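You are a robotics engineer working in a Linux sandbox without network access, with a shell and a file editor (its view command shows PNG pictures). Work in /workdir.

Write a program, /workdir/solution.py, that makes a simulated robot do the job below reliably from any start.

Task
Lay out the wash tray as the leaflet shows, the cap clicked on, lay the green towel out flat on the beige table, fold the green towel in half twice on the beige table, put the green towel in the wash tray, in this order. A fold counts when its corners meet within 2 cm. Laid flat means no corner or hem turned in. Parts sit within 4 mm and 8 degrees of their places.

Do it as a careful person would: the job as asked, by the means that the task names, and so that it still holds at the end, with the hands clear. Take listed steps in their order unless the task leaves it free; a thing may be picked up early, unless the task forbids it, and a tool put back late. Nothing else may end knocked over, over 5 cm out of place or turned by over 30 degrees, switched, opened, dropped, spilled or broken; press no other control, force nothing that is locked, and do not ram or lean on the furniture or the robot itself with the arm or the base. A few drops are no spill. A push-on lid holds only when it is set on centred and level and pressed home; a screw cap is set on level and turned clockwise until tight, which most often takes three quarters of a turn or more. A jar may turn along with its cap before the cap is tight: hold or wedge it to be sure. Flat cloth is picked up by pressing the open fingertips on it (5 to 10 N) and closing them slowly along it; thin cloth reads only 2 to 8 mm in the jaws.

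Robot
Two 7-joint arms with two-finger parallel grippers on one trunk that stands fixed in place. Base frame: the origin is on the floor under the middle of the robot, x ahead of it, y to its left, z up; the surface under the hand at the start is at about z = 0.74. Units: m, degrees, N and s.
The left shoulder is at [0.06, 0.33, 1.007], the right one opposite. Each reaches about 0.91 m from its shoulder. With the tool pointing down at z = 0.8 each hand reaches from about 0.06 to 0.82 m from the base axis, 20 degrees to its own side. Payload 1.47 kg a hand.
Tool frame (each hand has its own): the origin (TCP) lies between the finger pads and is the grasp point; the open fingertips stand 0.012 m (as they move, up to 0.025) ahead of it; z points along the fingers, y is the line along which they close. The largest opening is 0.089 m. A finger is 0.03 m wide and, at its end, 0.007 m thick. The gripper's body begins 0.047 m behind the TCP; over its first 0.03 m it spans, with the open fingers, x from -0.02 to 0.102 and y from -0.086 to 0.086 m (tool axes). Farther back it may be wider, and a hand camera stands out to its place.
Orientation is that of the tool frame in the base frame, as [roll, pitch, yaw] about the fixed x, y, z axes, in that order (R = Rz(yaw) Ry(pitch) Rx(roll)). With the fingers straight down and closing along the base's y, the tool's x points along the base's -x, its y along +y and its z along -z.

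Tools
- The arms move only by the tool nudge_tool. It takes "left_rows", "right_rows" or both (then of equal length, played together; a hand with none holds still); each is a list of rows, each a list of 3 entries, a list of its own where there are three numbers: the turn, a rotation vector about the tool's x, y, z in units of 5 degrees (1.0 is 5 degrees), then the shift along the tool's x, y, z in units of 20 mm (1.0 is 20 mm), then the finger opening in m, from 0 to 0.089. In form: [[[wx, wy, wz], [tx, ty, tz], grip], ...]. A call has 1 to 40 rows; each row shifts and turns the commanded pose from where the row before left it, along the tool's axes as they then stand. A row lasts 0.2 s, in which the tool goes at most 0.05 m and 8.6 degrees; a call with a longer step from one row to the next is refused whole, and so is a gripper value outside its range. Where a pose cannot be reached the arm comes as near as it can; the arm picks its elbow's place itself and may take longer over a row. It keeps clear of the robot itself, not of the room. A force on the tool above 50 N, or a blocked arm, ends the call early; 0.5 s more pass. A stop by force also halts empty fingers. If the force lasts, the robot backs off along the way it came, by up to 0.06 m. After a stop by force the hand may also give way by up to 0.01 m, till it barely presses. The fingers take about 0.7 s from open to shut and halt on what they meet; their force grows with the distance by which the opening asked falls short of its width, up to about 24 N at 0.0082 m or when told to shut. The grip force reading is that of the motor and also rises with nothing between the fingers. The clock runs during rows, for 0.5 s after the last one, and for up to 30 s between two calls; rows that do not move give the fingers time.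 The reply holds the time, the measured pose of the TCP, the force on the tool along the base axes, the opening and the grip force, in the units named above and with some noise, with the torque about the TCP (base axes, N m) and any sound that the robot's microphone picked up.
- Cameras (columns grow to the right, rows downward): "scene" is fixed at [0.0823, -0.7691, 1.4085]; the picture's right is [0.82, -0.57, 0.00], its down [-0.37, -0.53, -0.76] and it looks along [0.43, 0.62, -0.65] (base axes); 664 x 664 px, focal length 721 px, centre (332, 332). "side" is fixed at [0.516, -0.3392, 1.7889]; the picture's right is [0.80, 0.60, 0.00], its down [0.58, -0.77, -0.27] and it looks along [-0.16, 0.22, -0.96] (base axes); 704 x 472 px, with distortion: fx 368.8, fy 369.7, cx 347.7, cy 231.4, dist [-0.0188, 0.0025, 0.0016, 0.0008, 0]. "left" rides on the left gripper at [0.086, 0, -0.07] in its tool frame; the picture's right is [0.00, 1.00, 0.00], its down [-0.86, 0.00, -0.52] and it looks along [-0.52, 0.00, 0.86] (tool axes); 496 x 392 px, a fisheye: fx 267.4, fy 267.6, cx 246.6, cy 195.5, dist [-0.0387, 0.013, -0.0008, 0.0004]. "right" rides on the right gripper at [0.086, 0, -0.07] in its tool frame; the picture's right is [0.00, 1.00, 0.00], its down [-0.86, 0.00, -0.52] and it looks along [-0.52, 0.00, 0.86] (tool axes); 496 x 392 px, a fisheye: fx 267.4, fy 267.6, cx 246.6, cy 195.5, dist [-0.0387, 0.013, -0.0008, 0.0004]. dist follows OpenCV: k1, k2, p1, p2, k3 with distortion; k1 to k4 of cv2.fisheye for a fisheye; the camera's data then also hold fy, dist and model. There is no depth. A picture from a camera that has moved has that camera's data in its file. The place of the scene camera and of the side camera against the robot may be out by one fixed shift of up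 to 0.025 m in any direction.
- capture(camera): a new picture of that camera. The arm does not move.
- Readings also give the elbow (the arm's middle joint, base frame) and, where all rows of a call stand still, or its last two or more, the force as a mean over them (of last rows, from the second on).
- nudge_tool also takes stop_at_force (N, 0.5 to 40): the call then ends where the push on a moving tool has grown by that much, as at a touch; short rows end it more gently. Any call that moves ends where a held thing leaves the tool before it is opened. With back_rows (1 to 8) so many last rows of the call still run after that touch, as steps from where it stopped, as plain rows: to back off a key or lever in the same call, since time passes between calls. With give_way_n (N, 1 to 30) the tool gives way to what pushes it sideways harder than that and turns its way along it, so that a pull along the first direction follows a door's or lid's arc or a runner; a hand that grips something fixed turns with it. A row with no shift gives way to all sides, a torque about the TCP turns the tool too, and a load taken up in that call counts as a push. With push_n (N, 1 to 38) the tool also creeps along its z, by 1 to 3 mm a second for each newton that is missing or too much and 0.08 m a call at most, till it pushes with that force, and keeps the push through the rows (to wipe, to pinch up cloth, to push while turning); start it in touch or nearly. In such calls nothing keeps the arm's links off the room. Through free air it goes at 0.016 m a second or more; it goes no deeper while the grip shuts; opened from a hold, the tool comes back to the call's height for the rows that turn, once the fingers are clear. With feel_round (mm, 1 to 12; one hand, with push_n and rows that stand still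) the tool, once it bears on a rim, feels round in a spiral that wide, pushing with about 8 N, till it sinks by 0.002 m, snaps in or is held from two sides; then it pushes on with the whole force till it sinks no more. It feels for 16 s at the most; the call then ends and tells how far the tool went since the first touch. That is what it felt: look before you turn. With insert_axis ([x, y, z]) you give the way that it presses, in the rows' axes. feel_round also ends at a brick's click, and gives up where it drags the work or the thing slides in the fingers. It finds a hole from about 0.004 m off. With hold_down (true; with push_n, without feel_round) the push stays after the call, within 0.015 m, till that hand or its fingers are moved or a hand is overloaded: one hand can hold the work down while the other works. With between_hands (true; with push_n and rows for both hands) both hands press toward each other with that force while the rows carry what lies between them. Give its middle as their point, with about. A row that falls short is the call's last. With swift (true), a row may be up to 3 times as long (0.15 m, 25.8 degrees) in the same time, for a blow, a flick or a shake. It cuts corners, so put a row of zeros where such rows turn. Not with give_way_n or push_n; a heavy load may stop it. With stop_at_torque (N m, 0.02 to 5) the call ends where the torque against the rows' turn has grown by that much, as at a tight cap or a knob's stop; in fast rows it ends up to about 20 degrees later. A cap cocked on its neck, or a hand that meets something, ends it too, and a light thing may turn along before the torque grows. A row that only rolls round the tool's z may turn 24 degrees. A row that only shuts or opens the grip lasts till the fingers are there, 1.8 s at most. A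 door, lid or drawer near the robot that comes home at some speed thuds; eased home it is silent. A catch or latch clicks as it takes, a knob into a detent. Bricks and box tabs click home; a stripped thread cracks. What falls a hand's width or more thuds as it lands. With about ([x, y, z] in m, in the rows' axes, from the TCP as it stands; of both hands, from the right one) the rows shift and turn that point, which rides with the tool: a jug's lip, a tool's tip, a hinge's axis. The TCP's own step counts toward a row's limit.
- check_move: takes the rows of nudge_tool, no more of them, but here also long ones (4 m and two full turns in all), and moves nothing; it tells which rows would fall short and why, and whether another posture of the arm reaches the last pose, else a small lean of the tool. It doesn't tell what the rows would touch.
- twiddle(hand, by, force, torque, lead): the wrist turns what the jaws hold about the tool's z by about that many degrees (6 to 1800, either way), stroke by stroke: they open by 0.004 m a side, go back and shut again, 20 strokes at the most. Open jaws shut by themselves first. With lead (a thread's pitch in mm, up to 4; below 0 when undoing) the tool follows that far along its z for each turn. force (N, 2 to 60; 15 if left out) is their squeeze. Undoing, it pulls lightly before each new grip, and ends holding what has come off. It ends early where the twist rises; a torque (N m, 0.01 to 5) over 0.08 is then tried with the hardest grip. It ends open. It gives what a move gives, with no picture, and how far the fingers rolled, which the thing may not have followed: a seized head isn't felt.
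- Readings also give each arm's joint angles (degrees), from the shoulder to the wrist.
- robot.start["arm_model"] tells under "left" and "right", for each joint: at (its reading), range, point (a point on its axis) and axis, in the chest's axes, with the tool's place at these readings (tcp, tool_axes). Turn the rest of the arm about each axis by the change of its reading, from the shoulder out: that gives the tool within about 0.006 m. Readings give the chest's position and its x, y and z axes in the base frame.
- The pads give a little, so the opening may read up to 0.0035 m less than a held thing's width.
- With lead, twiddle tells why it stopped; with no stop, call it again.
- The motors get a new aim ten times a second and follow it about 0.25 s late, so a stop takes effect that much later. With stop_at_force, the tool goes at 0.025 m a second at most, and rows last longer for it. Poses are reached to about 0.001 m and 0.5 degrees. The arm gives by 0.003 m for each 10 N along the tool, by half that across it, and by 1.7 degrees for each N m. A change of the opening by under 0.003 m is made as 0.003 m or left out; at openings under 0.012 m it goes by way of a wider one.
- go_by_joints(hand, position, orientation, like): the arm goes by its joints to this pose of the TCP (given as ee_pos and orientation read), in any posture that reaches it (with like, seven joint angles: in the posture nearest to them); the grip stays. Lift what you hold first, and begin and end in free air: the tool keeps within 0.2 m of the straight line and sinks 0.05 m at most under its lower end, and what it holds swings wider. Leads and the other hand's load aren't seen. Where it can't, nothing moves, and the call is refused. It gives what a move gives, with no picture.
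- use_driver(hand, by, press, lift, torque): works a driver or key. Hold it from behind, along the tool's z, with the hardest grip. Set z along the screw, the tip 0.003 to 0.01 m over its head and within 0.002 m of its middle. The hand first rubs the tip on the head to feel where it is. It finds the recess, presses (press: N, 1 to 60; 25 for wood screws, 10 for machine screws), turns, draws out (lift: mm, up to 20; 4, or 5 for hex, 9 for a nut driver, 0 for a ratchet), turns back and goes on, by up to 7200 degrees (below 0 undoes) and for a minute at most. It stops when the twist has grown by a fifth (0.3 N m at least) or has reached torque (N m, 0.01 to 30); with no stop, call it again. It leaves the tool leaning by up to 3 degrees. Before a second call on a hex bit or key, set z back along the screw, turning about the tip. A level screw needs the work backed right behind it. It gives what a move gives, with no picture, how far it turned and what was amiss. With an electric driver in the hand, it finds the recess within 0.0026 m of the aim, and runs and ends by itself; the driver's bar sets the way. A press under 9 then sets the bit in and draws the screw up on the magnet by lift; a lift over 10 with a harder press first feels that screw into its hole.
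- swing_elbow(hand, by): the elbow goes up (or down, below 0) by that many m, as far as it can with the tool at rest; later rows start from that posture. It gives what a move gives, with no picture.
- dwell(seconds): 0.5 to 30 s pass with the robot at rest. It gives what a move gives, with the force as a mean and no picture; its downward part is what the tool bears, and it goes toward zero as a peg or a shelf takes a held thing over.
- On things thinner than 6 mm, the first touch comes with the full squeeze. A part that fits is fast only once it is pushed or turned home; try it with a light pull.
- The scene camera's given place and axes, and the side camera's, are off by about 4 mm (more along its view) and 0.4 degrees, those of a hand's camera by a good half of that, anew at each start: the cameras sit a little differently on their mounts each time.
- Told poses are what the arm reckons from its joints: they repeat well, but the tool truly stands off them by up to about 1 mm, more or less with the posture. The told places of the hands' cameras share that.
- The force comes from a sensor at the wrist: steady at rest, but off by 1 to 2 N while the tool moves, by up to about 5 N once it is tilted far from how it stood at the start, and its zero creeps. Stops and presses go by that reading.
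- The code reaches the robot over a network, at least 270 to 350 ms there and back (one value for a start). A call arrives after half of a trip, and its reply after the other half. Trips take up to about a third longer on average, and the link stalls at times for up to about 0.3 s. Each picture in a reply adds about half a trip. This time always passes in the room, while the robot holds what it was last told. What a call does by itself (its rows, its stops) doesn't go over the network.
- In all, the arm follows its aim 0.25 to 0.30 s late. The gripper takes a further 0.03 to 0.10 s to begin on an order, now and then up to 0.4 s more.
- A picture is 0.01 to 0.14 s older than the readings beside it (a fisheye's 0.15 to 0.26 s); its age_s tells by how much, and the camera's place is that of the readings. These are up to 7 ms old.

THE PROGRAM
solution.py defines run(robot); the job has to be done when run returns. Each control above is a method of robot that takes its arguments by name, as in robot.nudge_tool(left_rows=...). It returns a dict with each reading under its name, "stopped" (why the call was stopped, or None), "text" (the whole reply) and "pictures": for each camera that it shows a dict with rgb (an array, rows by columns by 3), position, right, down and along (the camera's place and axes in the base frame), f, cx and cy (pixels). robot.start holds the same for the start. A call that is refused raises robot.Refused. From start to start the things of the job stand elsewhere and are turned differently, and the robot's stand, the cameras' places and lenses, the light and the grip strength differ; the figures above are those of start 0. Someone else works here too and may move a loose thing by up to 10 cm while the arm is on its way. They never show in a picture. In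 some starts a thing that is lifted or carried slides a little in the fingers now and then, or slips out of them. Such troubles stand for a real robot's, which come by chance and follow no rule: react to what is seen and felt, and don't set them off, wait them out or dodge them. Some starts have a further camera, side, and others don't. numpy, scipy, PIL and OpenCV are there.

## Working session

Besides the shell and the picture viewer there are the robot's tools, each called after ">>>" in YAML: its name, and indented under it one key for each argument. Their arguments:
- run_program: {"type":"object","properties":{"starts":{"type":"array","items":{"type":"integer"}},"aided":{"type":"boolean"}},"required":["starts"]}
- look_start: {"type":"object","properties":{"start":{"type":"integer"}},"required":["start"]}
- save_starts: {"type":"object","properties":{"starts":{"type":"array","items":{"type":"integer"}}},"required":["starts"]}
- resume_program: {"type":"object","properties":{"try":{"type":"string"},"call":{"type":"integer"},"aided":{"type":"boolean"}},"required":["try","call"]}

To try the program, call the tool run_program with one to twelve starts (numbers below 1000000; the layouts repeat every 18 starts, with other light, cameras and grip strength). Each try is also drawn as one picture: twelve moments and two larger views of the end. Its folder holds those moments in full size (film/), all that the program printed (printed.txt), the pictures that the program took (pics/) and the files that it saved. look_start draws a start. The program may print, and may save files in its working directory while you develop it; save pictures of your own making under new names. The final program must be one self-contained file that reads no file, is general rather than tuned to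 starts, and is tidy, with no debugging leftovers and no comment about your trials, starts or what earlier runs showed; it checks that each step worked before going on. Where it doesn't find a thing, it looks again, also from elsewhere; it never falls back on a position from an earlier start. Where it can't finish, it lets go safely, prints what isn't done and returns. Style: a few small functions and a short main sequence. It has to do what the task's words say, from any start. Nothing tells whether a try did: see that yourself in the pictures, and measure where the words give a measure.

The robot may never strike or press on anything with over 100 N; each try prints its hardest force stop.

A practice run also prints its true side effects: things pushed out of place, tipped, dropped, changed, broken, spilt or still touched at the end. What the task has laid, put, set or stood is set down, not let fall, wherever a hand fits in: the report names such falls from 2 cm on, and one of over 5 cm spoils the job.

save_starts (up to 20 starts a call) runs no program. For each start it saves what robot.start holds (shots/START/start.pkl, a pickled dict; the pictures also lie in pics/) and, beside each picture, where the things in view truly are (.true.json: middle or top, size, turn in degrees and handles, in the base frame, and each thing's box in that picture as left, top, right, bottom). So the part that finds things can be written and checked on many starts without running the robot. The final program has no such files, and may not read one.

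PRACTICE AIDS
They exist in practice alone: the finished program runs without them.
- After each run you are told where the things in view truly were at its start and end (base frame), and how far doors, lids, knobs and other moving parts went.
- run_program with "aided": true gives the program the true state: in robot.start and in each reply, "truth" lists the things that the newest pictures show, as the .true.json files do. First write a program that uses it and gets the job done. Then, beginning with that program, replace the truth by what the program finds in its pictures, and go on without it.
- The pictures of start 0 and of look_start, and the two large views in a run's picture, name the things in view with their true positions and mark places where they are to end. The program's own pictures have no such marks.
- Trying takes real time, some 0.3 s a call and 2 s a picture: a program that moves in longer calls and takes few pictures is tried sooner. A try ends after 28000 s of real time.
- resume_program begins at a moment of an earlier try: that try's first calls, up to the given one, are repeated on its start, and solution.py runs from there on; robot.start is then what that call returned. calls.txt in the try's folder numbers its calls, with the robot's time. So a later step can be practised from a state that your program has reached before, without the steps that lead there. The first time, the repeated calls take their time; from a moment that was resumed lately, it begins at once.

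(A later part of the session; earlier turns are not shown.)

View /workdir/v/a.png

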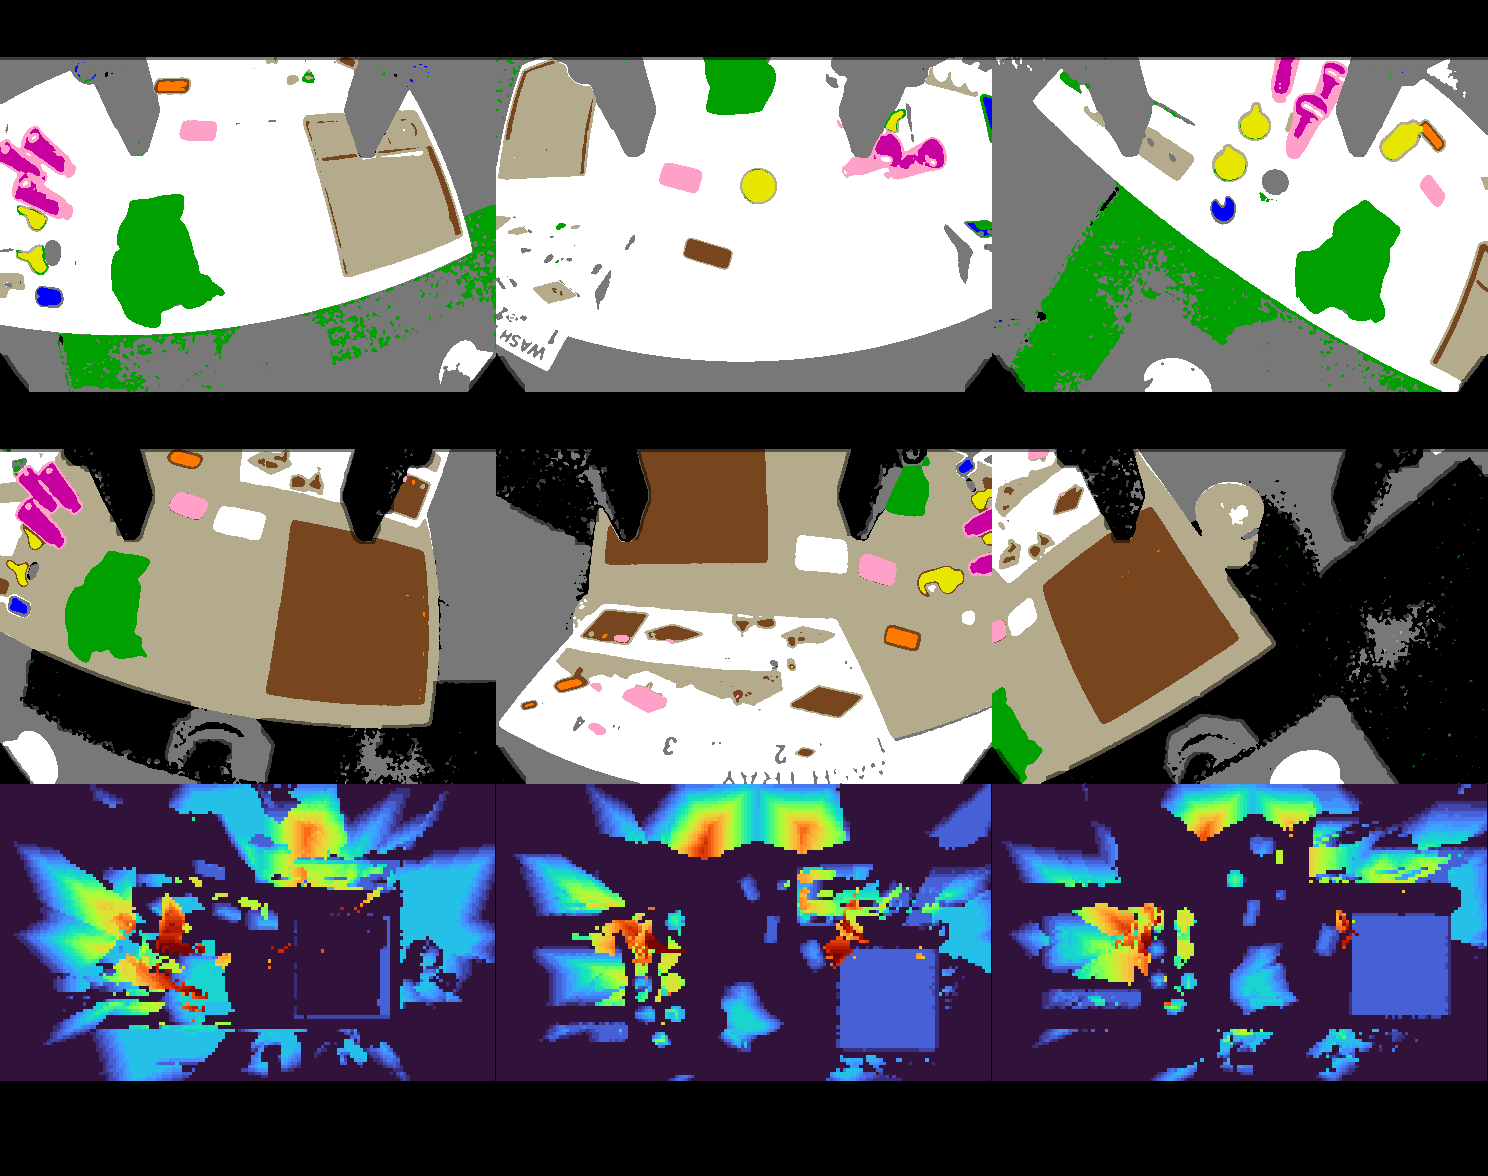

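```bash
cd /workdir && cat build.sh && wc -l src/*.py && cat src/head.py src/motion.py
```

```text
#!/bin/bash
# build.sh parts... -> solution.py
cd /workdir; cat "$@" > solution.py; python3 -m py_compile solution.py; date
  190 src/cam.py
   29 src/dev.py
   20 src/head.py
  156 src/motion.py
  115 src/room.py
    8 src/shapes.py
  518 total
"""Lays out the wash tray, then spreads the towel, folds it twice and puts it in the tray."""
import itertools

import cv2
import numpy as np
from scipy import ndimage, optimize
from scipy.spatial import cKDTree
from scipy.spatial.transform import Rotation

TABLE = 0.74
OPEN = 0.089
SIDE = {"left": 1, "right": -1}
OTHER = {"left": "right", "right": "left"}
UP = np.array([0.0, 0.0, 1.0])


class Failed(Exception):
    """A step could not be done."""


# ---------------------------------------------------------------- geometry

def turn(axis, degrees):
    return Rotation.from_rotvec(np.radians(degrees) * np.asarray(axis, float)).as_matrix()


def heading(degrees):
    return np.array([np.cos(np.radians(degrees)), np.sin(np.radians(degrees))])


def bearing(vector):
    return np.degrees(np.arctan2(vector[1], vector[0]))


def wrap(degrees, period=360.0):
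    return (degrees + period / 2) % period - period / 2


def unit(vector):
    return vector / max(np.linalg.norm(vector), 1e-9)


def at(xy, height):
    """The point that lies so high over the table."""
    return np.array([xy[0], xy[1], TABLE + height])


def down(yaw, lean=0.0, toward=None):
    """Tool axes with the camera looking along yaw and the fingers down, or leaning toward a bearing."""
    way = heading(yaw if toward is None else toward)
    return turn([way[1], -way[0], 0], lean) @ turn(UP, yaw) @ np.diag([-1.0, 1.0, -1.0])


def fingertip(gap):
    """How far the fingertips stand ahead of the TCP at this opening."""
    return np.sqrt(0.055 ** 2 - (0.0355 - (OPEN - gap) / 2) ** 2) - 0.030


# ---------------------------------------------------------------- arms

class Kinematics:
    """One arm's geometry, for choosing poses and postures that it can take."""

    def __init__(self, start, hand):
        model, chest = start["arm_model"][hand], np.array(start["chest position"])
        self.side, self.zero, self.limits = SIDE[hand], np.array(model["at"]), np.array(model["range"])
        self.points, self.axes = np.array(model["point"]) + chest, np.array(model["axis"])
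        self.tcp, self.tool = np.array(model["tcp"]) + chest, np.array(model["tool_axes"]).T
        self.shoulder = self.points[0]

    def forward(self, joints):
        turns = Rotation.from_rotvec(self.axes * np.radians(joints - self.zero)[:, None]).as_matrix()
        rot, shift, points, axes = np.eye(3), np.zeros(3), [], []
        for point, axis, step in zip(self.points, self.axes, turns):
            points.append(rot @ point + shift)
            axes.append(rot @ axis)
            rot, shift = rot @ step, shift + rot @ (point - step @ point)
        return rot @ self.tcp + shift, rot @ self.tool, np.array(points), np.array(axes)

    def solve(self, place, axes, margin=10.0):
        """Joint angles with the elbow straight up, or None where a joint would come near its end."""
        swing = -self.side * bearing(place - 0.25 * axes[:, 2] - self.shoulder)
        roll = wrap(swing - 180 + self.side * bearing([axes[1, 1], -axes[0, 1]]))
        joints, free = np.array([swing, 15, 0, 95, 0, 70, roll]), [0, 1, 3, 4, 5, 6]
        for _ in range(30):
            tcp, tool, points, hinges = self.forward(joints)
            error = np.r_[place - tcp, 0.2 * Rotation.from_matrix(axes @ tool.T).as_rotvec()]
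            if np.linalg.norm(error) < 5e-4:
                joints[6] = wrap(joints[6])
                fits = np.all(np.abs(joints - self.limits.mean(1)) < np.ptp(self.limits, axis=1) / 2 - margin)
                return joints if fits and joints[3] > 30 else None
            jacobian = np.c_[np.cross(hinges, tcp - points), 0.2 * hinges][free].T
            step = np.linalg.solve(jacobian.T @ jacobian + 1e-4 * np.eye(6), jacobian.T @ error)
            joints[free] += np.degrees(step) / max(1.0, np.abs(step).max() / 0.5)
        return None


class Arms:
    """Moves the hands through waypoints in the base frame and keeps the newest readings."""

    def __init__(self, robot):
        self.robot, self.now = robot, robot.start
        self.model = {hand: Kinematics(robot.start, hand) for hand in SIDE}
        self.grip = {hand: OPEN for hand in SIDE}

    def place(self, hand):
        return np.array(self.now[hand + "_ee_pos"])

    def axes(self, hand):
        return Rotation.from_euler("xyz", self.now[hand + "_orientation"], degrees=True).as_matrix()

    def joints(self, hand):
        return np.array(self.now[hand + "_joint angles"])

    def gap(self, hand):
        return self.now[hand + "_finger_gap"]

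    def force(self, hand):
        return np.array(self.now.get(hand + "_mean force", self.now[hand + "_force"]))

    def follow(self, waypoints, speed=0.2, least=1, **options):
        """Runs waypoints {hand: (place, axes, grip)}, None meaning unchanged; True if nothing stopped them."""
        state = {hand: (self.place(hand), self.axes(hand), self.grip[hand]) for point in waypoints for hand in point}
        rows = {hand: [] for hand in state}
        for point in waypoints:
            goal = {hand: tuple(old if new is None else new for old, new in zip(was, point.get(hand, was)))
                    for hand, was in state.items()}
            spin = {hand: Rotation.from_matrix(state[hand][1].T @ goal[hand][1]).as_rotvec(degrees=True) for hand in state}
            count = int(np.ceil(max(max(np.linalg.norm(goal[hand][0] - state[hand][0]) / (0.2 * speed),
                                        np.linalg.norm(spin[hand]) / 8.4, least) for hand in state)))
            for hand, (place, axes, grip) in state.items():
                for k in range(count):
                    along = axes @ Rotation.from_rotvec(spin[hand] * k / count, degrees=True).as_matrix()
                    shift = along.T @ (goal[hand][0] - place) / count
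                    opening = np.clip(grip + (goal[hand][2] - grip) * (k + 1) / count, 0, OPEN)
                    rows[hand].append([(spin[hand] / count / 5).tolist(), (shift / 0.02).tolist(), float(opening)])
            state = goal
        for first in range(0, max(map(len, rows.values())), 40):
            chunk = {hand: rows[hand][first:first + 40] for hand in rows}
            self.now = self.robot.nudge_tool(**{hand + "_rows": chunk[hand] for hand in chunk}, **options)
            self.grip.update({hand: chunk[hand][-1][2] for hand in chunk})
            if self.now["stopped"] or "out of reach" in self.now["text"]:
                return False
        return True

    def move(self, hand, place=None, axes=None, grip=None, **options):
        return self.follow([{hand: (place, axes, grip)}], **options)

    def route(self, hand, start, places, axes):
        """Poses through the places while the tool turns from start to axes the way its wrist allows."""
        model = self.model[hand]
        first, last = model.solve(*start, margin=0.0), model.solve(places[-1], axes, margin=0.0)
        corners = np.array([start[0], *places])
        run = np.r_[0, np.cumsum(np.linalg.norm(np.diff(corners, axis=0), axis=1) + 1e-6)]
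        whole = Rotation.from_matrix(axes @ start[1].T).as_rotvec(degrees=True)
        if first is not None and last is not None:
            roll = SIDE[hand] * (last[6] - last[0] - first[6] + first[0])
            if abs(roll - whole[2]) > 180:
                whole *= 1 - 360 / np.linalg.norm(whole)
        shares = np.unique(np.r_[np.linspace(0, 1, 4), run / run[-1]].round(3))[1:]
        return [(np.array([np.interp(share * run[-1], run, c) for c in corners.T]),
                 Rotation.from_rotvec(whole * share, degrees=True).as_matrix() @ start[1]) for share in shares]

    def swing(self, hand, place, axes):
        """Goes to a pose in free air by the joints, ending with the elbow up."""
        joints = self.model[hand].solve(place, axes, margin=3.0)
        if joints is None:
            return False
        try:
            self.now = self.robot.go_by_joints(hand=hand, position=place.tolist(), like=joints.tolist(),
                                               orientation=Rotation.from_matrix(axes).as_euler("xyz", degrees=True).tolist())
        except self.robot.Refused:
            return False
        return not self.now["stopped"]
```

```bash
cd /workdir && cat src/cam.py src/shapes.py
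```

```text
# ---------------------------------------------------------------- pictures

# log(red/green), log(blue/green) and log brightness, each against the beige table
COLOURS = {
    "table": [(0, 0, 0), (0, 0.02, -0.5)],
    "white": [(-0.055, 0.13, 0.35), (-0.06, 0.14, -0.15)],
    "grey": [(-0.09, 0.18, -0.7)],
    "dark": [(0, 0.1, -1.5)],
    "wood": [(0.2, -0.11, -0.3), (0.27, -0.2, -0.9)],
    "green": [(-0.64, -0.15, -0.6), (-0.3, -0.05, -0.45), (-0.6, -0.1, -1.4)],
    "pink": [(0.38, 0.28, 0.1)],
    "magenta": [(0.58, 0.43, -0.55)],
    "orange": [(0.5, -0.55, -0.25), (0.62, -0.7, -0.7)],
    "yellow": [(0.13, -0.65, -0.2), (0.15, -1.2, -0.8)],
    "blue": [(-0.7, 0.65, -0.7)],
}
NAMES = list(COLOURS)
FINGER_ROWS = 335


def tint(rgb):
    logs = np.log(cv2.GaussianBlur(rgb.astype(np.float32), (0, 0), 1.0) + 4)
    return np.stack([logs[..., 0] - logs[..., 1], logs[..., 2] - logs[..., 1], logs.mean(-1)], -1)


def sample(image, pixels):
    """Reads an image between its pixels; 0 beyond its edge."""
    return ndimage.map_coordinates(image, [pixels[..., 1], pixels[..., 0]], order=1)


class View:
    """A picture of a hand's fisheye camera: its geometry and the colour name of each pixel."""

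    def __init__(self, picture, mount=np.zeros(6)):
        self.rgb = picture["rgb"]
        self.told = np.array(picture["position"], float), np.array([picture[k] for k in ("right", "down", "along")], float).T
        self.focal = np.array([picture["f"], picture["fy"]])
        self.centre = np.array([picture["cx"], picture["cy"]])
        self.lens = np.r_[picture["dist"][::-1], 1.0]
        self.remount(mount)
        self.tint = tint(self.rgb)
        self.tint -= self.table_tint()
        shades = [(index, shade) for index, name in enumerate(NAMES) for shade in COLOURS[name]]
        distance = [(((self.tint - np.float32(shade)) * np.float32([1, 1, 0.16])) ** 2).sum(-1) for _, shade in shades]
        self.labels = np.array([index for index, _ in shades])[np.argmin(distance, 0)]
        self.labels[FINGER_ROWS:] = NAMES.index("dark")
        blocked = cv2.morphologyEx(self.mask("dark"), cv2.MORPH_OPEN, np.ones((9, 9)))
        self.clear = 1 - cv2.dilate(blocked, np.ones((7, 7)))

    def remount(self, mount):
        """Corrects the told pose by a shift (m) and a turn (rad) along the camera's axes."""
        place, axes = self.told
        self.place, self.axes = place + axes @ mount[:3], axes @ Rotation.from_rotvec(mount[3:]).as_matrix()

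    def table_tint(self):
        tints = self.tint[:FINGER_ROWS:2, ::2].reshape(-1, 3)
        yellowness = tints[:, 0] - tints[:, 1]
        beige = tints[(np.abs(tints[:, 0] - 0.02) < 0.12) & (yellowness > 0.07) & (yellowness < 0.4) & (tints[:, 2] > 4.2)]
        if len(beige) < 50:
            return np.float32([0.02, -0.14, 4.85])
        counts = np.histogram2d(beige[:, 0], beige[:, 1], bins=60, range=[[-0.3, 0.3], [-0.5, 0.1]])[0]
        peak = np.unravel_index(ndimage.gaussian_filter(counts, 1.5).argmax(), counts.shape)
        near = np.linalg.norm(beige[:, :2] - (np.array(peak) * 0.01 - [0.295, 0.495]), axis=1) < 0.04
        return np.median(beige[near], 0)

    def mask(self, *names):
        return np.isin(self.labels, [NAMES.index(name) for name in names]).astype(np.float32)

    def pixels(self, points):
        local = (points - self.place) @ self.axes
        radius = np.hypot(local[..., 0], local[..., 1]) + 1e-12
        angle = np.minimum(np.arctan2(radius, local[..., 2]), 1.5)
        return self.centre + self.focal * local[..., :2] * (angle * np.polyval(self.lens, angle ** 2) / radius)[..., None]

    def rays(self, pixels):
        flat = (np.asarray(pixels, float) - self.centre) / self.focal
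        angle = radius = np.linalg.norm(flat, axis=-1) + 1e-12
        for _ in range(5):
            angle = radius / np.polyval(self.lens, angle ** 2)
        return np.concatenate([flat * (np.sin(angle) / radius)[..., None], np.cos(angle)[..., None]], -1) @ self.axes.T

    def ground(self, pixels, height=0.0):
        """Where the rays of these pixels come down to a height over the table."""
        rays = self.rays(pixels)
        return self.place + rays * ((TABLE + height - self.place[2]) / np.minimum(rays[..., 2], -1e-3))[..., None]


# ---------------------------------------------------------------- rigid things; a pose is [x, y, height of the foot, yaw]

class Shape:
    """A convex thing of one colour: a rounded rectangle, drawn in by some inset at each height."""

    def __init__(self, colour, length, width, radius, profile):
        self.colour, self.length, self.width = colour, length, width
        self.height, self.round = profile[-1][0], radius * 2 >= length
        self.middle = (profile[0][0] + self.height) / 2
        ways = heading(np.arange(7.5, 360, 15)).T
        centres = np.sign(ways) * (np.array([length, width]) / 2 - radius)
        self.points = np.vstack([np.c_[centres + ways * (radius - inset), np.full(len(ways), z)] for z, inset in profile])


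def posed(points, pose):
    return points @ turn(UP, pose[3]).T + at(pose[:2], pose[2])


def outline(shape, pose, view, count=80):
    """Points of the shape that lie along its outline in a view, with their pixels and outward normals."""
    rays = posed(shape.points, pose) - view.place
    flat = rays[:, :2] / np.maximum(-rays[:, 2:], 1e-3)
    loop = cv2.convexHull(flat.astype(np.float32), returnPoints=False).ravel()
    loop = np.r_[loop, loop[0]]
    run = np.r_[0, np.cumsum(np.linalg.norm(np.diff(flat[loop], axis=0), axis=1))]
    points = np.stack([np.interp(np.linspace(0, run[-1], count, endpoint=False), run, c) for c in shape.points[loop].T], 1)
    pixels = view.pixels(posed(points, pose))
    normals = (np.roll(pixels, 1, 0) - np.roll(pixels, -1, 0))[:, ::-1] * [1, -1]
    normals *= np.sign(np.sum(normals * (pixels - pixels.mean(0)))) / (np.linalg.norm(normals, axis=1, keepdims=True) + 1e-9)
    return points, pixels, normals


def edges(shape, pose, view, reach):
    """Outline points whose colour edge lies within reach (m), that edge's pixels, the normals, and how many were in sight."""
    points, pixels, normals = outline(shape, pose, view)
    span = max(2.5, reach * view.focal[0] / np.linalg.norm(at(pose[:2], pose[2]) - view.place))
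    steps = np.arange(-span - 1, span + 1.01, 0.5)
    lines = pixels[:, None] + steps[:, None] * normals[:, None]
    profile = ndimage.gaussian_filter1d(sample(view.mask(shape.colour), lines), 2.0, axis=1, mode="nearest")
    fall = profile[:, :-1] - profile[:, 1:]
    crossing = (profile[:, :-1] >= 0.5) & (profile[:, 1:] < 0.5)
    offsets = steps[:-1] + 0.5 * (profile[:, :-1] - 0.5) / np.maximum(fall, 1e-6)
    offset = offsets[np.arange(len(points)), np.where(crossing, np.abs(offsets), 1e9).argmin(1)]
    found = pixels + np.clip(offset, -99, 99)[:, None] * normals
    in_sight = sample(view.clear, pixels) > 0.99
    good = crossing.any(1) & in_sight & (sample(view.clear, found) > 0.99)
    return points[good], found[good], normals[good], in_sight.sum()


def misfit(pose, views, matches):
    return np.concatenate([np.sum((view.pixels(posed(points, pose)) - found) * normals, 1)
                           for view, (points, found, normals, _) in zip(views, matches)])


def fit(shape, pose, views, free=(0, 1, 3), reaches=(0.015, 0.008, 0.004, 0.002)):
    """Fits the shape's outline to the views; gives the pose and the share of the outline that agrees."""
    pose, free = np.array(pose, float), [i for i in free if i != 3 or not shape.round]
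    scale = np.array([0.001, 0.001, 0.001, 1.0])[free]

    def moved(change):
        return pose + np.bincount(free, change * scale, 4)

    for reach in reaches:
        matches = [edges(shape, pose, view, reach) for view in views]
        if sum(len(match[0]) for match in matches) < 15:
            return pose, 0.0
        pose = moved(optimize.least_squares(lambda change: np.r_[misfit(moved(change), views, matches), 0.05 * change],
                                            np.zeros(len(free)), loss="cauchy", f_scale=reach * 350, max_nfev=8).x)
    return pose, np.sum(np.abs(misfit(pose, views, matches)) < 1.8) / max(sum(match[3] for match in matches), 45)


def find(shape, views, wanted=lambda pose: True):
    """The pose that agrees best with all views, starting from the blobs of the shape's colour in each."""
    tried, best = [], (None, 0.0)
    for view in views:
        mask = cv2.morphologyEx(view.mask(shape.colour), cv2.MORPH_OPEN, np.ones((3, 3))).astype(np.uint8)
        for contour in cv2.findContours(mask, cv2.RETR_EXTERNAL, cv2.CHAIN_APPROX_NONE)[0]:
            centre, sides, yaw = cv2.minAreaRect(view.ground(contour[:, 0], shape.middle)[:, :2].astype(np.float32))
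            pose = np.array([*centre, 0, yaw + 90 * (sides[1] > sides[0])])
            sized = 0.5 * shape.width < min(sides) and max(sides) < 1.3 * shape.length + 2 * shape.height
            if not sized or not wanted(pose) or sum(np.linalg.norm(pose[:2] - old) < 0.01 for old in tried) > 1:
                continue
            tried.append(pose[:2])
            best = max(best, fit(shape, pose, views), key=lambda result: result[1])
    return best


def calibrate(shape, pose, views):
    """The camera's true seat on its mount, and the shape's pose, from views of it from several sides."""
    scale, state = np.r_[0.001, 0.001, 0, 0.2, [0.001] * 3, [0.002] * 3], np.zeros(10)

    def errors(state, matches):
        for view in views:
            view.remount(state[4:] * scale[4:])
        return np.r_[misfit(pose + state[:4] * scale[:4], views, matches), 0.01 * state[:4], 0.7 * state[4:]]

    for reach in (0.01, 0.005, 0.003):
        matches = [edges(shape, pose + state[:4] * scale[:4], view, reach) for view in views]
        state = optimize.least_squares(errors, state, args=(matches,), loss="cauchy", f_scale=reach * 250).x
        errors(state, matches)
    return state[4:] * scale[4:], pose + state[:4] * scale[:4]


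TRAY = Shape("wood", 0.306, 0.290, 0.0005, [(0, 0), (0.028, 0)])
DISH = Shape("white", 0.090, 0.058, 0.006, [(0, 0.003), (0.0175, 0)])
SOAP = Shape("pink", 0.074, 0.044, 0.008, [(0, 0.007), (0.002, 0.002), (0.007, 0), (0.019, 0), (0.024, 0.002), (0.026, 0.007)])
SCRUBBER = Shape("orange", 0.076, 0.032, 0.005, [(0.014, 0.002), (0.017, 0), (0.026, 0), (0.030, 0.003)])
BOTTLE = Shape("yellow", 0.050, 0.050, 0.025, [(0, 0.002), (0.003, 0), (0.074, 0), (0.106, 0.012)])
CAP = Shape("white", 0.033, 0.033, 0.0165, [(0, 0), (0.021, 0), (0.023, 0.002)])
```

```bash
cd /workdir && cat src/room.py src/dev.py e3.py src/e3.py lib.py m.py 2>/dev/null; ls; ls runs
```

```text
# ---------------------------------------------------------------- the work place

# how high a thing of each colour may stand over the table
TALLEST = {"table": -1, "white": 0.27, "grey": 0.07, "dark": 1, "wood": 0.03, "green": 0.08, "pink": 0.16,
           "magenta": 0.16, "orange": 0.04, "yellow": 0.11, "blue": 0.14}
PARK = {"left": (np.array([0.36, 0.40, 1.10]), down(35, -15)), "right": (np.array([0.36, -0.40, 1.10]), down(-35, -15))}


def obstacles(views):
    """Points of a 1 cm grid that every view shows as filled by something."""
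    grid = np.mgrid[0.15:1.05:0.01, -0.7:0.8:0.01, TABLE + 0.01:TABLE + 0.275:0.01].reshape(3, -1).T
    seen = np.zeros(len(grid))
    for view in views:
        pixels = view.pixels(grid)
        shown = sample(view.clear, pixels) > 0.99
        tallest = ndimage.maximum_filter(np.array([TALLEST[name] for name in NAMES], np.float32)[view.labels], 3)
        filled = ~shown | (sample(tallest, pixels) > grid[:, 2] - TABLE - 0.005)
        grid, seen = grid[filled], (seen + shown)[filled]
    return grid[seen >= 3]


def hand_spheres(gap):
    """The gripper as spheres [x, y, z, radius] in the tool frame."""
    half = [(0.007, gap / 2 + 0.005, 0.012, 0.008), (-0.007, gap / 2 + 0.005, 0.012, 0.008), (0, gap / 2 + 0.008, -0.015, 0.015),
            (0, gap / 2 + 0.02, -0.045, 0.018), (0, gap / 2 + 0.03, -0.065, 0.016),
            (0, 0.018, -0.075, 0.036), (0, 0.018, -0.11, 0.036), (0, 0.015, -0.14, 0.038)]
    middle = [(-0.042, 0, -0.098, 0.024), (0.088, 0, -0.075, 0.022), (0.06, 0, -0.11, 0.012), (0, 0, -0.18, 0.045), (0, 0, -0.24, 0.055)]
    return np.vstack([half, np.array(half) * [1, -1, 1, 1], middle])


class Bench(Arms):
    """The robot together with what it has seen of the table."""

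    def __init__(self, robot):
        super().__init__(robot)
        self.mount = {hand: np.zeros(6) for hand in SIDE}
        self.views, self.tray, self.clutter = [], None, None

    def look(self, hand):
        return View(self.robot.capture(camera=hand)["pictures"][hand], self.mount[hand])

    def travel(self, hand, place, axes, grip=None):
        """Takes an empty hand up, over and down to a pose."""
        here, high = self.place(hand), TABLE + 0.24
        if np.linalg.norm(here - place) < 0.07 and Rotation.from_matrix(axes @ self.axes(hand).T).magnitude() < 0.3:
            return self.move(hand, place, axes, grip)
        if here[2] < high - 0.01:
            self.move(hand, self.over(hand, here, self.axes(hand), high), speed=0.24)
        above = self.over(hand, place, axes, high)
        if not self.swing(hand, above, axes):
            self.park(OTHER[hand])
            if not self.swing(hand, above, axes):
                return False
        if np.linalg.norm(above - place) > 0.002 or grip is not None and abs(grip - self.grip[hand]) > 0.002:
            return self.move(hand, place, axes, grip, speed=0.24)
        return True

    def over(self, hand, place, axes, height):
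        """A place at that height over the given one, drawn toward the shoulder as far as the arm needs it."""
        inward = unit((self.model[hand].shoulder - place) * [1, 1, 0])
        for shift in np.arange(0, 0.2, 0.02):
            above = np.r_[place[:2], max(place[2], height)] + shift * inward
            if self.model[hand].solve(above, axes, margin=3.0) is not None:
                return above
        return np.r_[place[:2], max(place[2], height)]

    def park(self, hand):
        place, axes = PARK[hand]
        if np.linalg.norm(self.place(hand) - place) > 0.02:
            if self.place(hand)[2] < TABLE + 0.23:
                self.move(hand, self.over(hand, self.place(hand), self.axes(hand), TABLE + 0.24), speed=0.24)
            self.swing(hand, place, axes)

    def survey(self, shift=0.0):
        """Pictures of the whole table from both hands, and the clutter that they show."""
        self.views = []
        for hand, far in (("left", 0.22), ("right", -0.13)):
            self.park(OTHER[hand])
            for place, axes in ((np.array([0.43, SIDE[hand] * 0.05 + shift, 1.09]), down(-SIDE[hand] * 10, -12)),
                                (np.array([0.69, far + shift, 1.09]), down(180, 25, 0)), PARK[hand]):
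                if self.travel(hand, place, axes, OPEN):
                    self.views.append(self.look(hand))
        self.clutter = obstacles(self.views)

    def measure_tray(self):
        """Finds the tray and uses it to calibrate the right hand's camera."""
        for shift in (0.0, -0.06, 0.06):
            self.survey(shift)
            pose, agreement = find(TRAY, self.views)
            if agreement > 0.3:
                break
        else:
            raise Failed("the wash tray was not found")
        pose[3] = wrap(pose[3], 90)
        own = self.views[-3:]
        for yaw, height, ahead in ((-90, 0.15, 0.10), (-180, 0.24, 0.08), (-270, 0.15, 0.10)):
            place, axes = posed(np.array([ahead, 0, height]), pose), down(yaw + pose[3], -8)
            if self.travel("right", place, axes):
                own.append(self.look("right"))
        self.mount["right"], self.tray = calibrate(TRAY, pose, own)
        self.views += own[3:]
        self.clutter = obstacles(self.views)

    def in_tray(self, x, y, height=0.0):
        return posed(np.array([x, y, height]), self.tray)

    def room(self, poses, gap, load=None, ignore=None):
        """The least distance from the gripper, and from spheres that it carries, to the table's clutter."""
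        spheres = hand_spheres(gap) if load is None else np.vstack([hand_spheres(gap), load])
        centres = np.array([place + spheres[:, :3] @ axes.T for place, axes in poses])
        tree = ignore or cKDTree(self.clutter)
        over_table = np.where(spheres[:, 2] < -0.03, centres[..., 2] - TABLE, 1.0)
        return (np.minimum(tree.query(centres, distance_upper_bound=0.12)[0], over_table) - spheres[:, 3]).min()


# ---- development only
import pickle, time
np.set_printoptions(precision=4, suppress=True, linewidth=200)
_LOG = open('log.txt', 'w')
def print(*a, **k):
    _LOG.write(' '.join(str(x) for x in a) + '\n'); _LOG.flush()
class Spy:
    def __init__(s, robot):
        s._r = robot; s.start = robot.start; s.Refused = robot.Refused; s.n = 0; s.truth = {}; s._see(robot.start)
    def _see(s, r):
        for t in r.get('truth') or []:
            s.truth[t['name'] + (' top' if t['name'] == 'wash tray' and 'top' in t else '')] = t
    def __getattr__(s, name):
        f = getattr(s._r, name)
        def call(**k):
            try: r = f(**k)
            except s.Refused as e:
                print('   REFUSED', name, str(e)[:200]); raise
            s.n += 1; s._see(r)
            if name == 'capture':
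                pickle.dump(({a: b for a, b in r.items() if a != 'text'}), open('cap%03d.pkl' % s.n, 'wb'))
                print('  #%d capture %s' % (s.n, k['camera']))
            elif 't' in r:
                hs = [h for h in SIDE if h + '_rows' in k or k.get('hand') == h]
                o = {a: b for a, b in k.items() if not a.endswith('_rows') and a not in ('hand', 'position', 'orientation', 'like')}
                extra = [l[:170] for l in r['text'].split('\n') if not l.startswith(('t:', 'left_', 'right_', 'chest', 'left joints allow', 'right joints allow', 'truth')) and 'as much as was asked' not in l]
                print('  #%d %.1f %s %s' % (s.n, r['t'], name[:5], o or ''), *['%s %s F%s g%.1f/%.0f q%s' % (h[0], r[h + '_ee_pos'], r.get(h + '_mean force', r[h + '_force']), r[h + '_finger_gap'] * 1000, r[h + '_grasp_force'], [int(x) for x in r[h + '_joint angles']]) for h in hs], 'STOP' if r['stopped'] else '', *extra)
            return r
        return call
def run(robot):
    robot = Spy(robot); b = Bench(robot); T = robot.truth
    b.measure_tray(); print('tray', b.tray, b.mount['right']*1000, len(b.clutter))
    for n,s in {'white soap dish':DISH,'pink soap':SOAP,'orange hand scrubber':SCRUBBER,'yellow lotion bottle':BOTTLE,'white push cap':CAP}.items():
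        t=time.time(); print(n, find(s,b.views), T[n]['centre'], T[n]['yaw'], time.time()-t)
import pickle, glob, sys, json, time
for f in ['head','motion','cam','shapes','room']: exec(open(f'/workdir/src/{f}.py').read())
np.set_printoptions(precision=4, suppress=True, linewidth=200)
def load(run,n):
    r=pickle.load(open(glob.glob(f'/workdir/runs/{run}/cap{n:03d}.pkl')[0],'rb')); return r
def view(r): return View(list(r['pictures'].values())[0])
def ortho(v,x0,x1,y0,y1,h,res):
    xs=np.arange(x1,x0,-res); ys=np.arange(y1,y0,-res)
    P=np.stack([*np.meshgrid(xs,ys,indexing='ij'),np.full((len(xs),len(ys)),TABLE+h)],-1)
    px=v.pixels(P).astype(np.float32)
    return cv2.remap(np.ascontiguousarray(v.rgb[:,:,::-1]),px[...,0],px[...,1],cv2.INTER_CUBIC)
def tile(ims,cols,out):
    H=max(i.shape[0] for i in ims); W=max(i.shape[1] for i in ims)
    ims=[np.pad(i,((0,H-i.shape[0]),(0,W-i.shape[1]),(0,0))) for i in ims]
    while len(ims)%cols: ims.append(ims[0]*0)
    cv2.imwrite(out,np.vstack([np.hstack(ims[i:i+cols]) for i in range(0,len(ims),cols)]))
PAL=np.array([(140,170,180),(255,255,255),(120,120,120),(0,0,0),(30,70,120),(0,160,0),(200,160,255),(160,0,200),(0,120,255),(0,230,230),(255,0,0)],np.uint8)
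def labimg(v): return (PAL[v.labels]*(0.5+0.5*v.clear[...,None])).astype(np.uint8)
TRUE={'white soap dish':DISH,'pink soap':SOAP,'orange hand scrubber':SCRUBBER,'yellow lotion bottle':BOTTLE,'white push cap':CAP}
import re
def caps(run): return sorted(int(f[-7:-4]) for f in glob.glob(f'/workdir/runs/{run}/cap*.pkl'))
def hmap(pts):
    H=np.zeros((90,150)); i=np.round((pts[:,0]-0.15)/0.01).astype(int); j=np.round((pts[:,1]+0.7)/0.01).astype(int)
    np.maximum.at(H,(i,j),pts[:,2]-TABLE)
    return cv2.resize(cv2.applyColorMap((H[::-1,::-1]/0.27*255).astype(np.uint8),cv2.COLORMAP_TURBO),None,fx=3.3,fy=3.3,interpolation=cv2.INTER_NEAREST)
import cv2,numpy as np,sys
# m.py out cols height files...
out=sys.argv[1]; cols=int(sys.argv[2]); H=int(sys.argv[3]); ims=[]
for f in sys.argv[4:]:
    im=cv2.imread(f)
    if im.shape[:2]==(392,496): im=im[::-1,::-1]
    im=cv2.resize(im,None,fx=H/im.shape[0],fy=H/im.shape[0],interpolation=cv2.INTER_AREA if H<im.shape[0] else cv2.INTER_CUBIC)
    cv2.putText(im,f.split('/')[-1][:-4],(5,18),0,0.55,(0,255,255),1); ims.append(im)
rows=[np.hstack(ims[i:i+cols]) for i in range(0,len(ims),cols)]
W=max(r.shape[1] for r in rows)
cv2.imwrite(out,np.vstack([np.pad(r,((0,0),(0,W-r.shape[1]),(0,0))) for r in rows]))
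__pycache__
base.py
build.sh
e1.py
e2.py
e3.py
lib.py
m.py
mont.py
pics
runs
shots
solution.py
src
start0
summ.py
summ2.py
t1.py
t2.py
v
002_start0
003_start0
004_start2
004_start3
004_start7
005_start1
005_start13
005_start16
006_start0
006_start10
006_start12
006_start15
006_start17
006_start3
006_start4
006_start7
```

```bash
cd /workdir && python3 m.py v/a.png 2 500 start0/pics/000_scene.png start0/pics/000_side.png start0/pics/000_left.png start0/pics/000_right.png && cat runs/006_start7/log.txt | cut -c1-220
```

```text
  #1 2.6 go_by  r [0.3601, -0.3999, 1.1004] F[0.0, -0.1, -0.1] g88.9/0 q[-16, -20, 0, 113, 4, 100, -161] 
  #2 9.8 go_by  l [0.4301, 0.0501, 1.09] F[-0.1, 0.1, 0.0] g88.9/0 q[26, 7, 8, 86, 4, 97, -154] 
  #3 capture left
  #4 15.0 go_by  l [0.6899, 0.2205, 1.0897] F[0.5, -0.2, 0.0] g88.9/0 q[11, 12, 0, 89, -5, 53, 13] 
  #5 capture left
  #6 20.3 go_by  l [0.3597, 0.3998, 1.1002] F[-0.1, 0.0, -0.2] g88.9/0 q[-16, -20, 0, 113, 4, 101, -161] 
  #7 capture left
  #8 23.9 go_by  r [0.4297, -0.0509, 1.09] F[0.2, 0.0, 0.0] g88.9/0 q[32, 7, 2, 86, 4, 97, -155] 
  #9 capture right
  #10 30.1 go_by  r [0.6902, -0.1307, 1.0897] F[0.2, 0.2, -0.1] g88.9/0 q[21, 18, -1, 81, -9, 56, 23] 
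  #11 capture right
  #12 35.5 go_by  r [0.36, -0.4002, 1.1004] F[0.2, -0.2, 0.0] g88.9/0 q[-16, -20, 0, 113, 4, 100, -161] 
  #13 capture right
  #14 39.3 go_by  r [0.5942, -0.2393, 0.9802] F[0.4, -0.4, -0.2] g88.9/0 q[5, 12, 1, 99, 8, 67, -86] 
  #15 40.6 nudge  r [0.595, -0.2391, 0.8919] F[0.3, -0.2, 0.8] g88.9/0 q[5, 17, 1, 108, 9, 53, -88] 
  #16 capture right
  #17 42.9 nudge  r [0.5946, -0.2397, 0.9784] F[0.1, -0.5, 0.3] g88.9/0 q[4, 12, 1, 100, 8, 66, -86] 
  #18 45.9 go_by  r [0.5735, -0.2396, 0.9802] F[0.0, -0.2, 0.1] g88.9/0 q[13, 3, -2, 112, -1, 55, 11] 
  #19 capture right
  #20 49.7 go_by  r [0.5941, -0.2396, 0.9795] F[0.1, -0.1, 0.0] g88.9/0 q[15, 14, -2, 96, -7, 71, 105] 
  #21 51.0 nudge  r [0.5948, -0.2384, 0.8911] F[0.3, 0.1, 0.8] g88.9/0 q[15, 19, -3, 104, -8, 58, 107] 
  #22 capture right
tray [ 0.495  -0.2397  0.      0.1687] [ 0.3818  0.3761  2.3621 -0.8623 -2.7578 -5.2948] 30306
white soap dish (array([ 0.6323,  0.0023,  0.    , 86.1627]), np.float64(0.5401709401709401)) [0.632, 0.001, 0.749] -94.0 0.48159360885620117
pink soap (array([ 0.6561,  0.1107,  0.    , 75.9461]), np.float64(0.780718336483932)) [0.657, 0.11, 0.753] 76.0 0.8805332183837891
orange hand scrubber (array([ 0.7865,  0.1617,  0.    , 72.3159]), np.float64(0.4154228855721393)) [0.783, 0.158, 0.755] 164.0 0.21608734130859375
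yellow lotion bottle (array([  0.6812,   0.2369,   0.    , 163.4656]), np.float64(0.378125)) [0.68, 0.238, 0.793] 89.0 0.46889185905456543
white push cap (array([ 0.4381, -1.207 ,  0.    , 73.7121]), np.float64(0.4222222222222222)) [0.755, 0.363, 0.751] 0.0 0.22449064254760742
```

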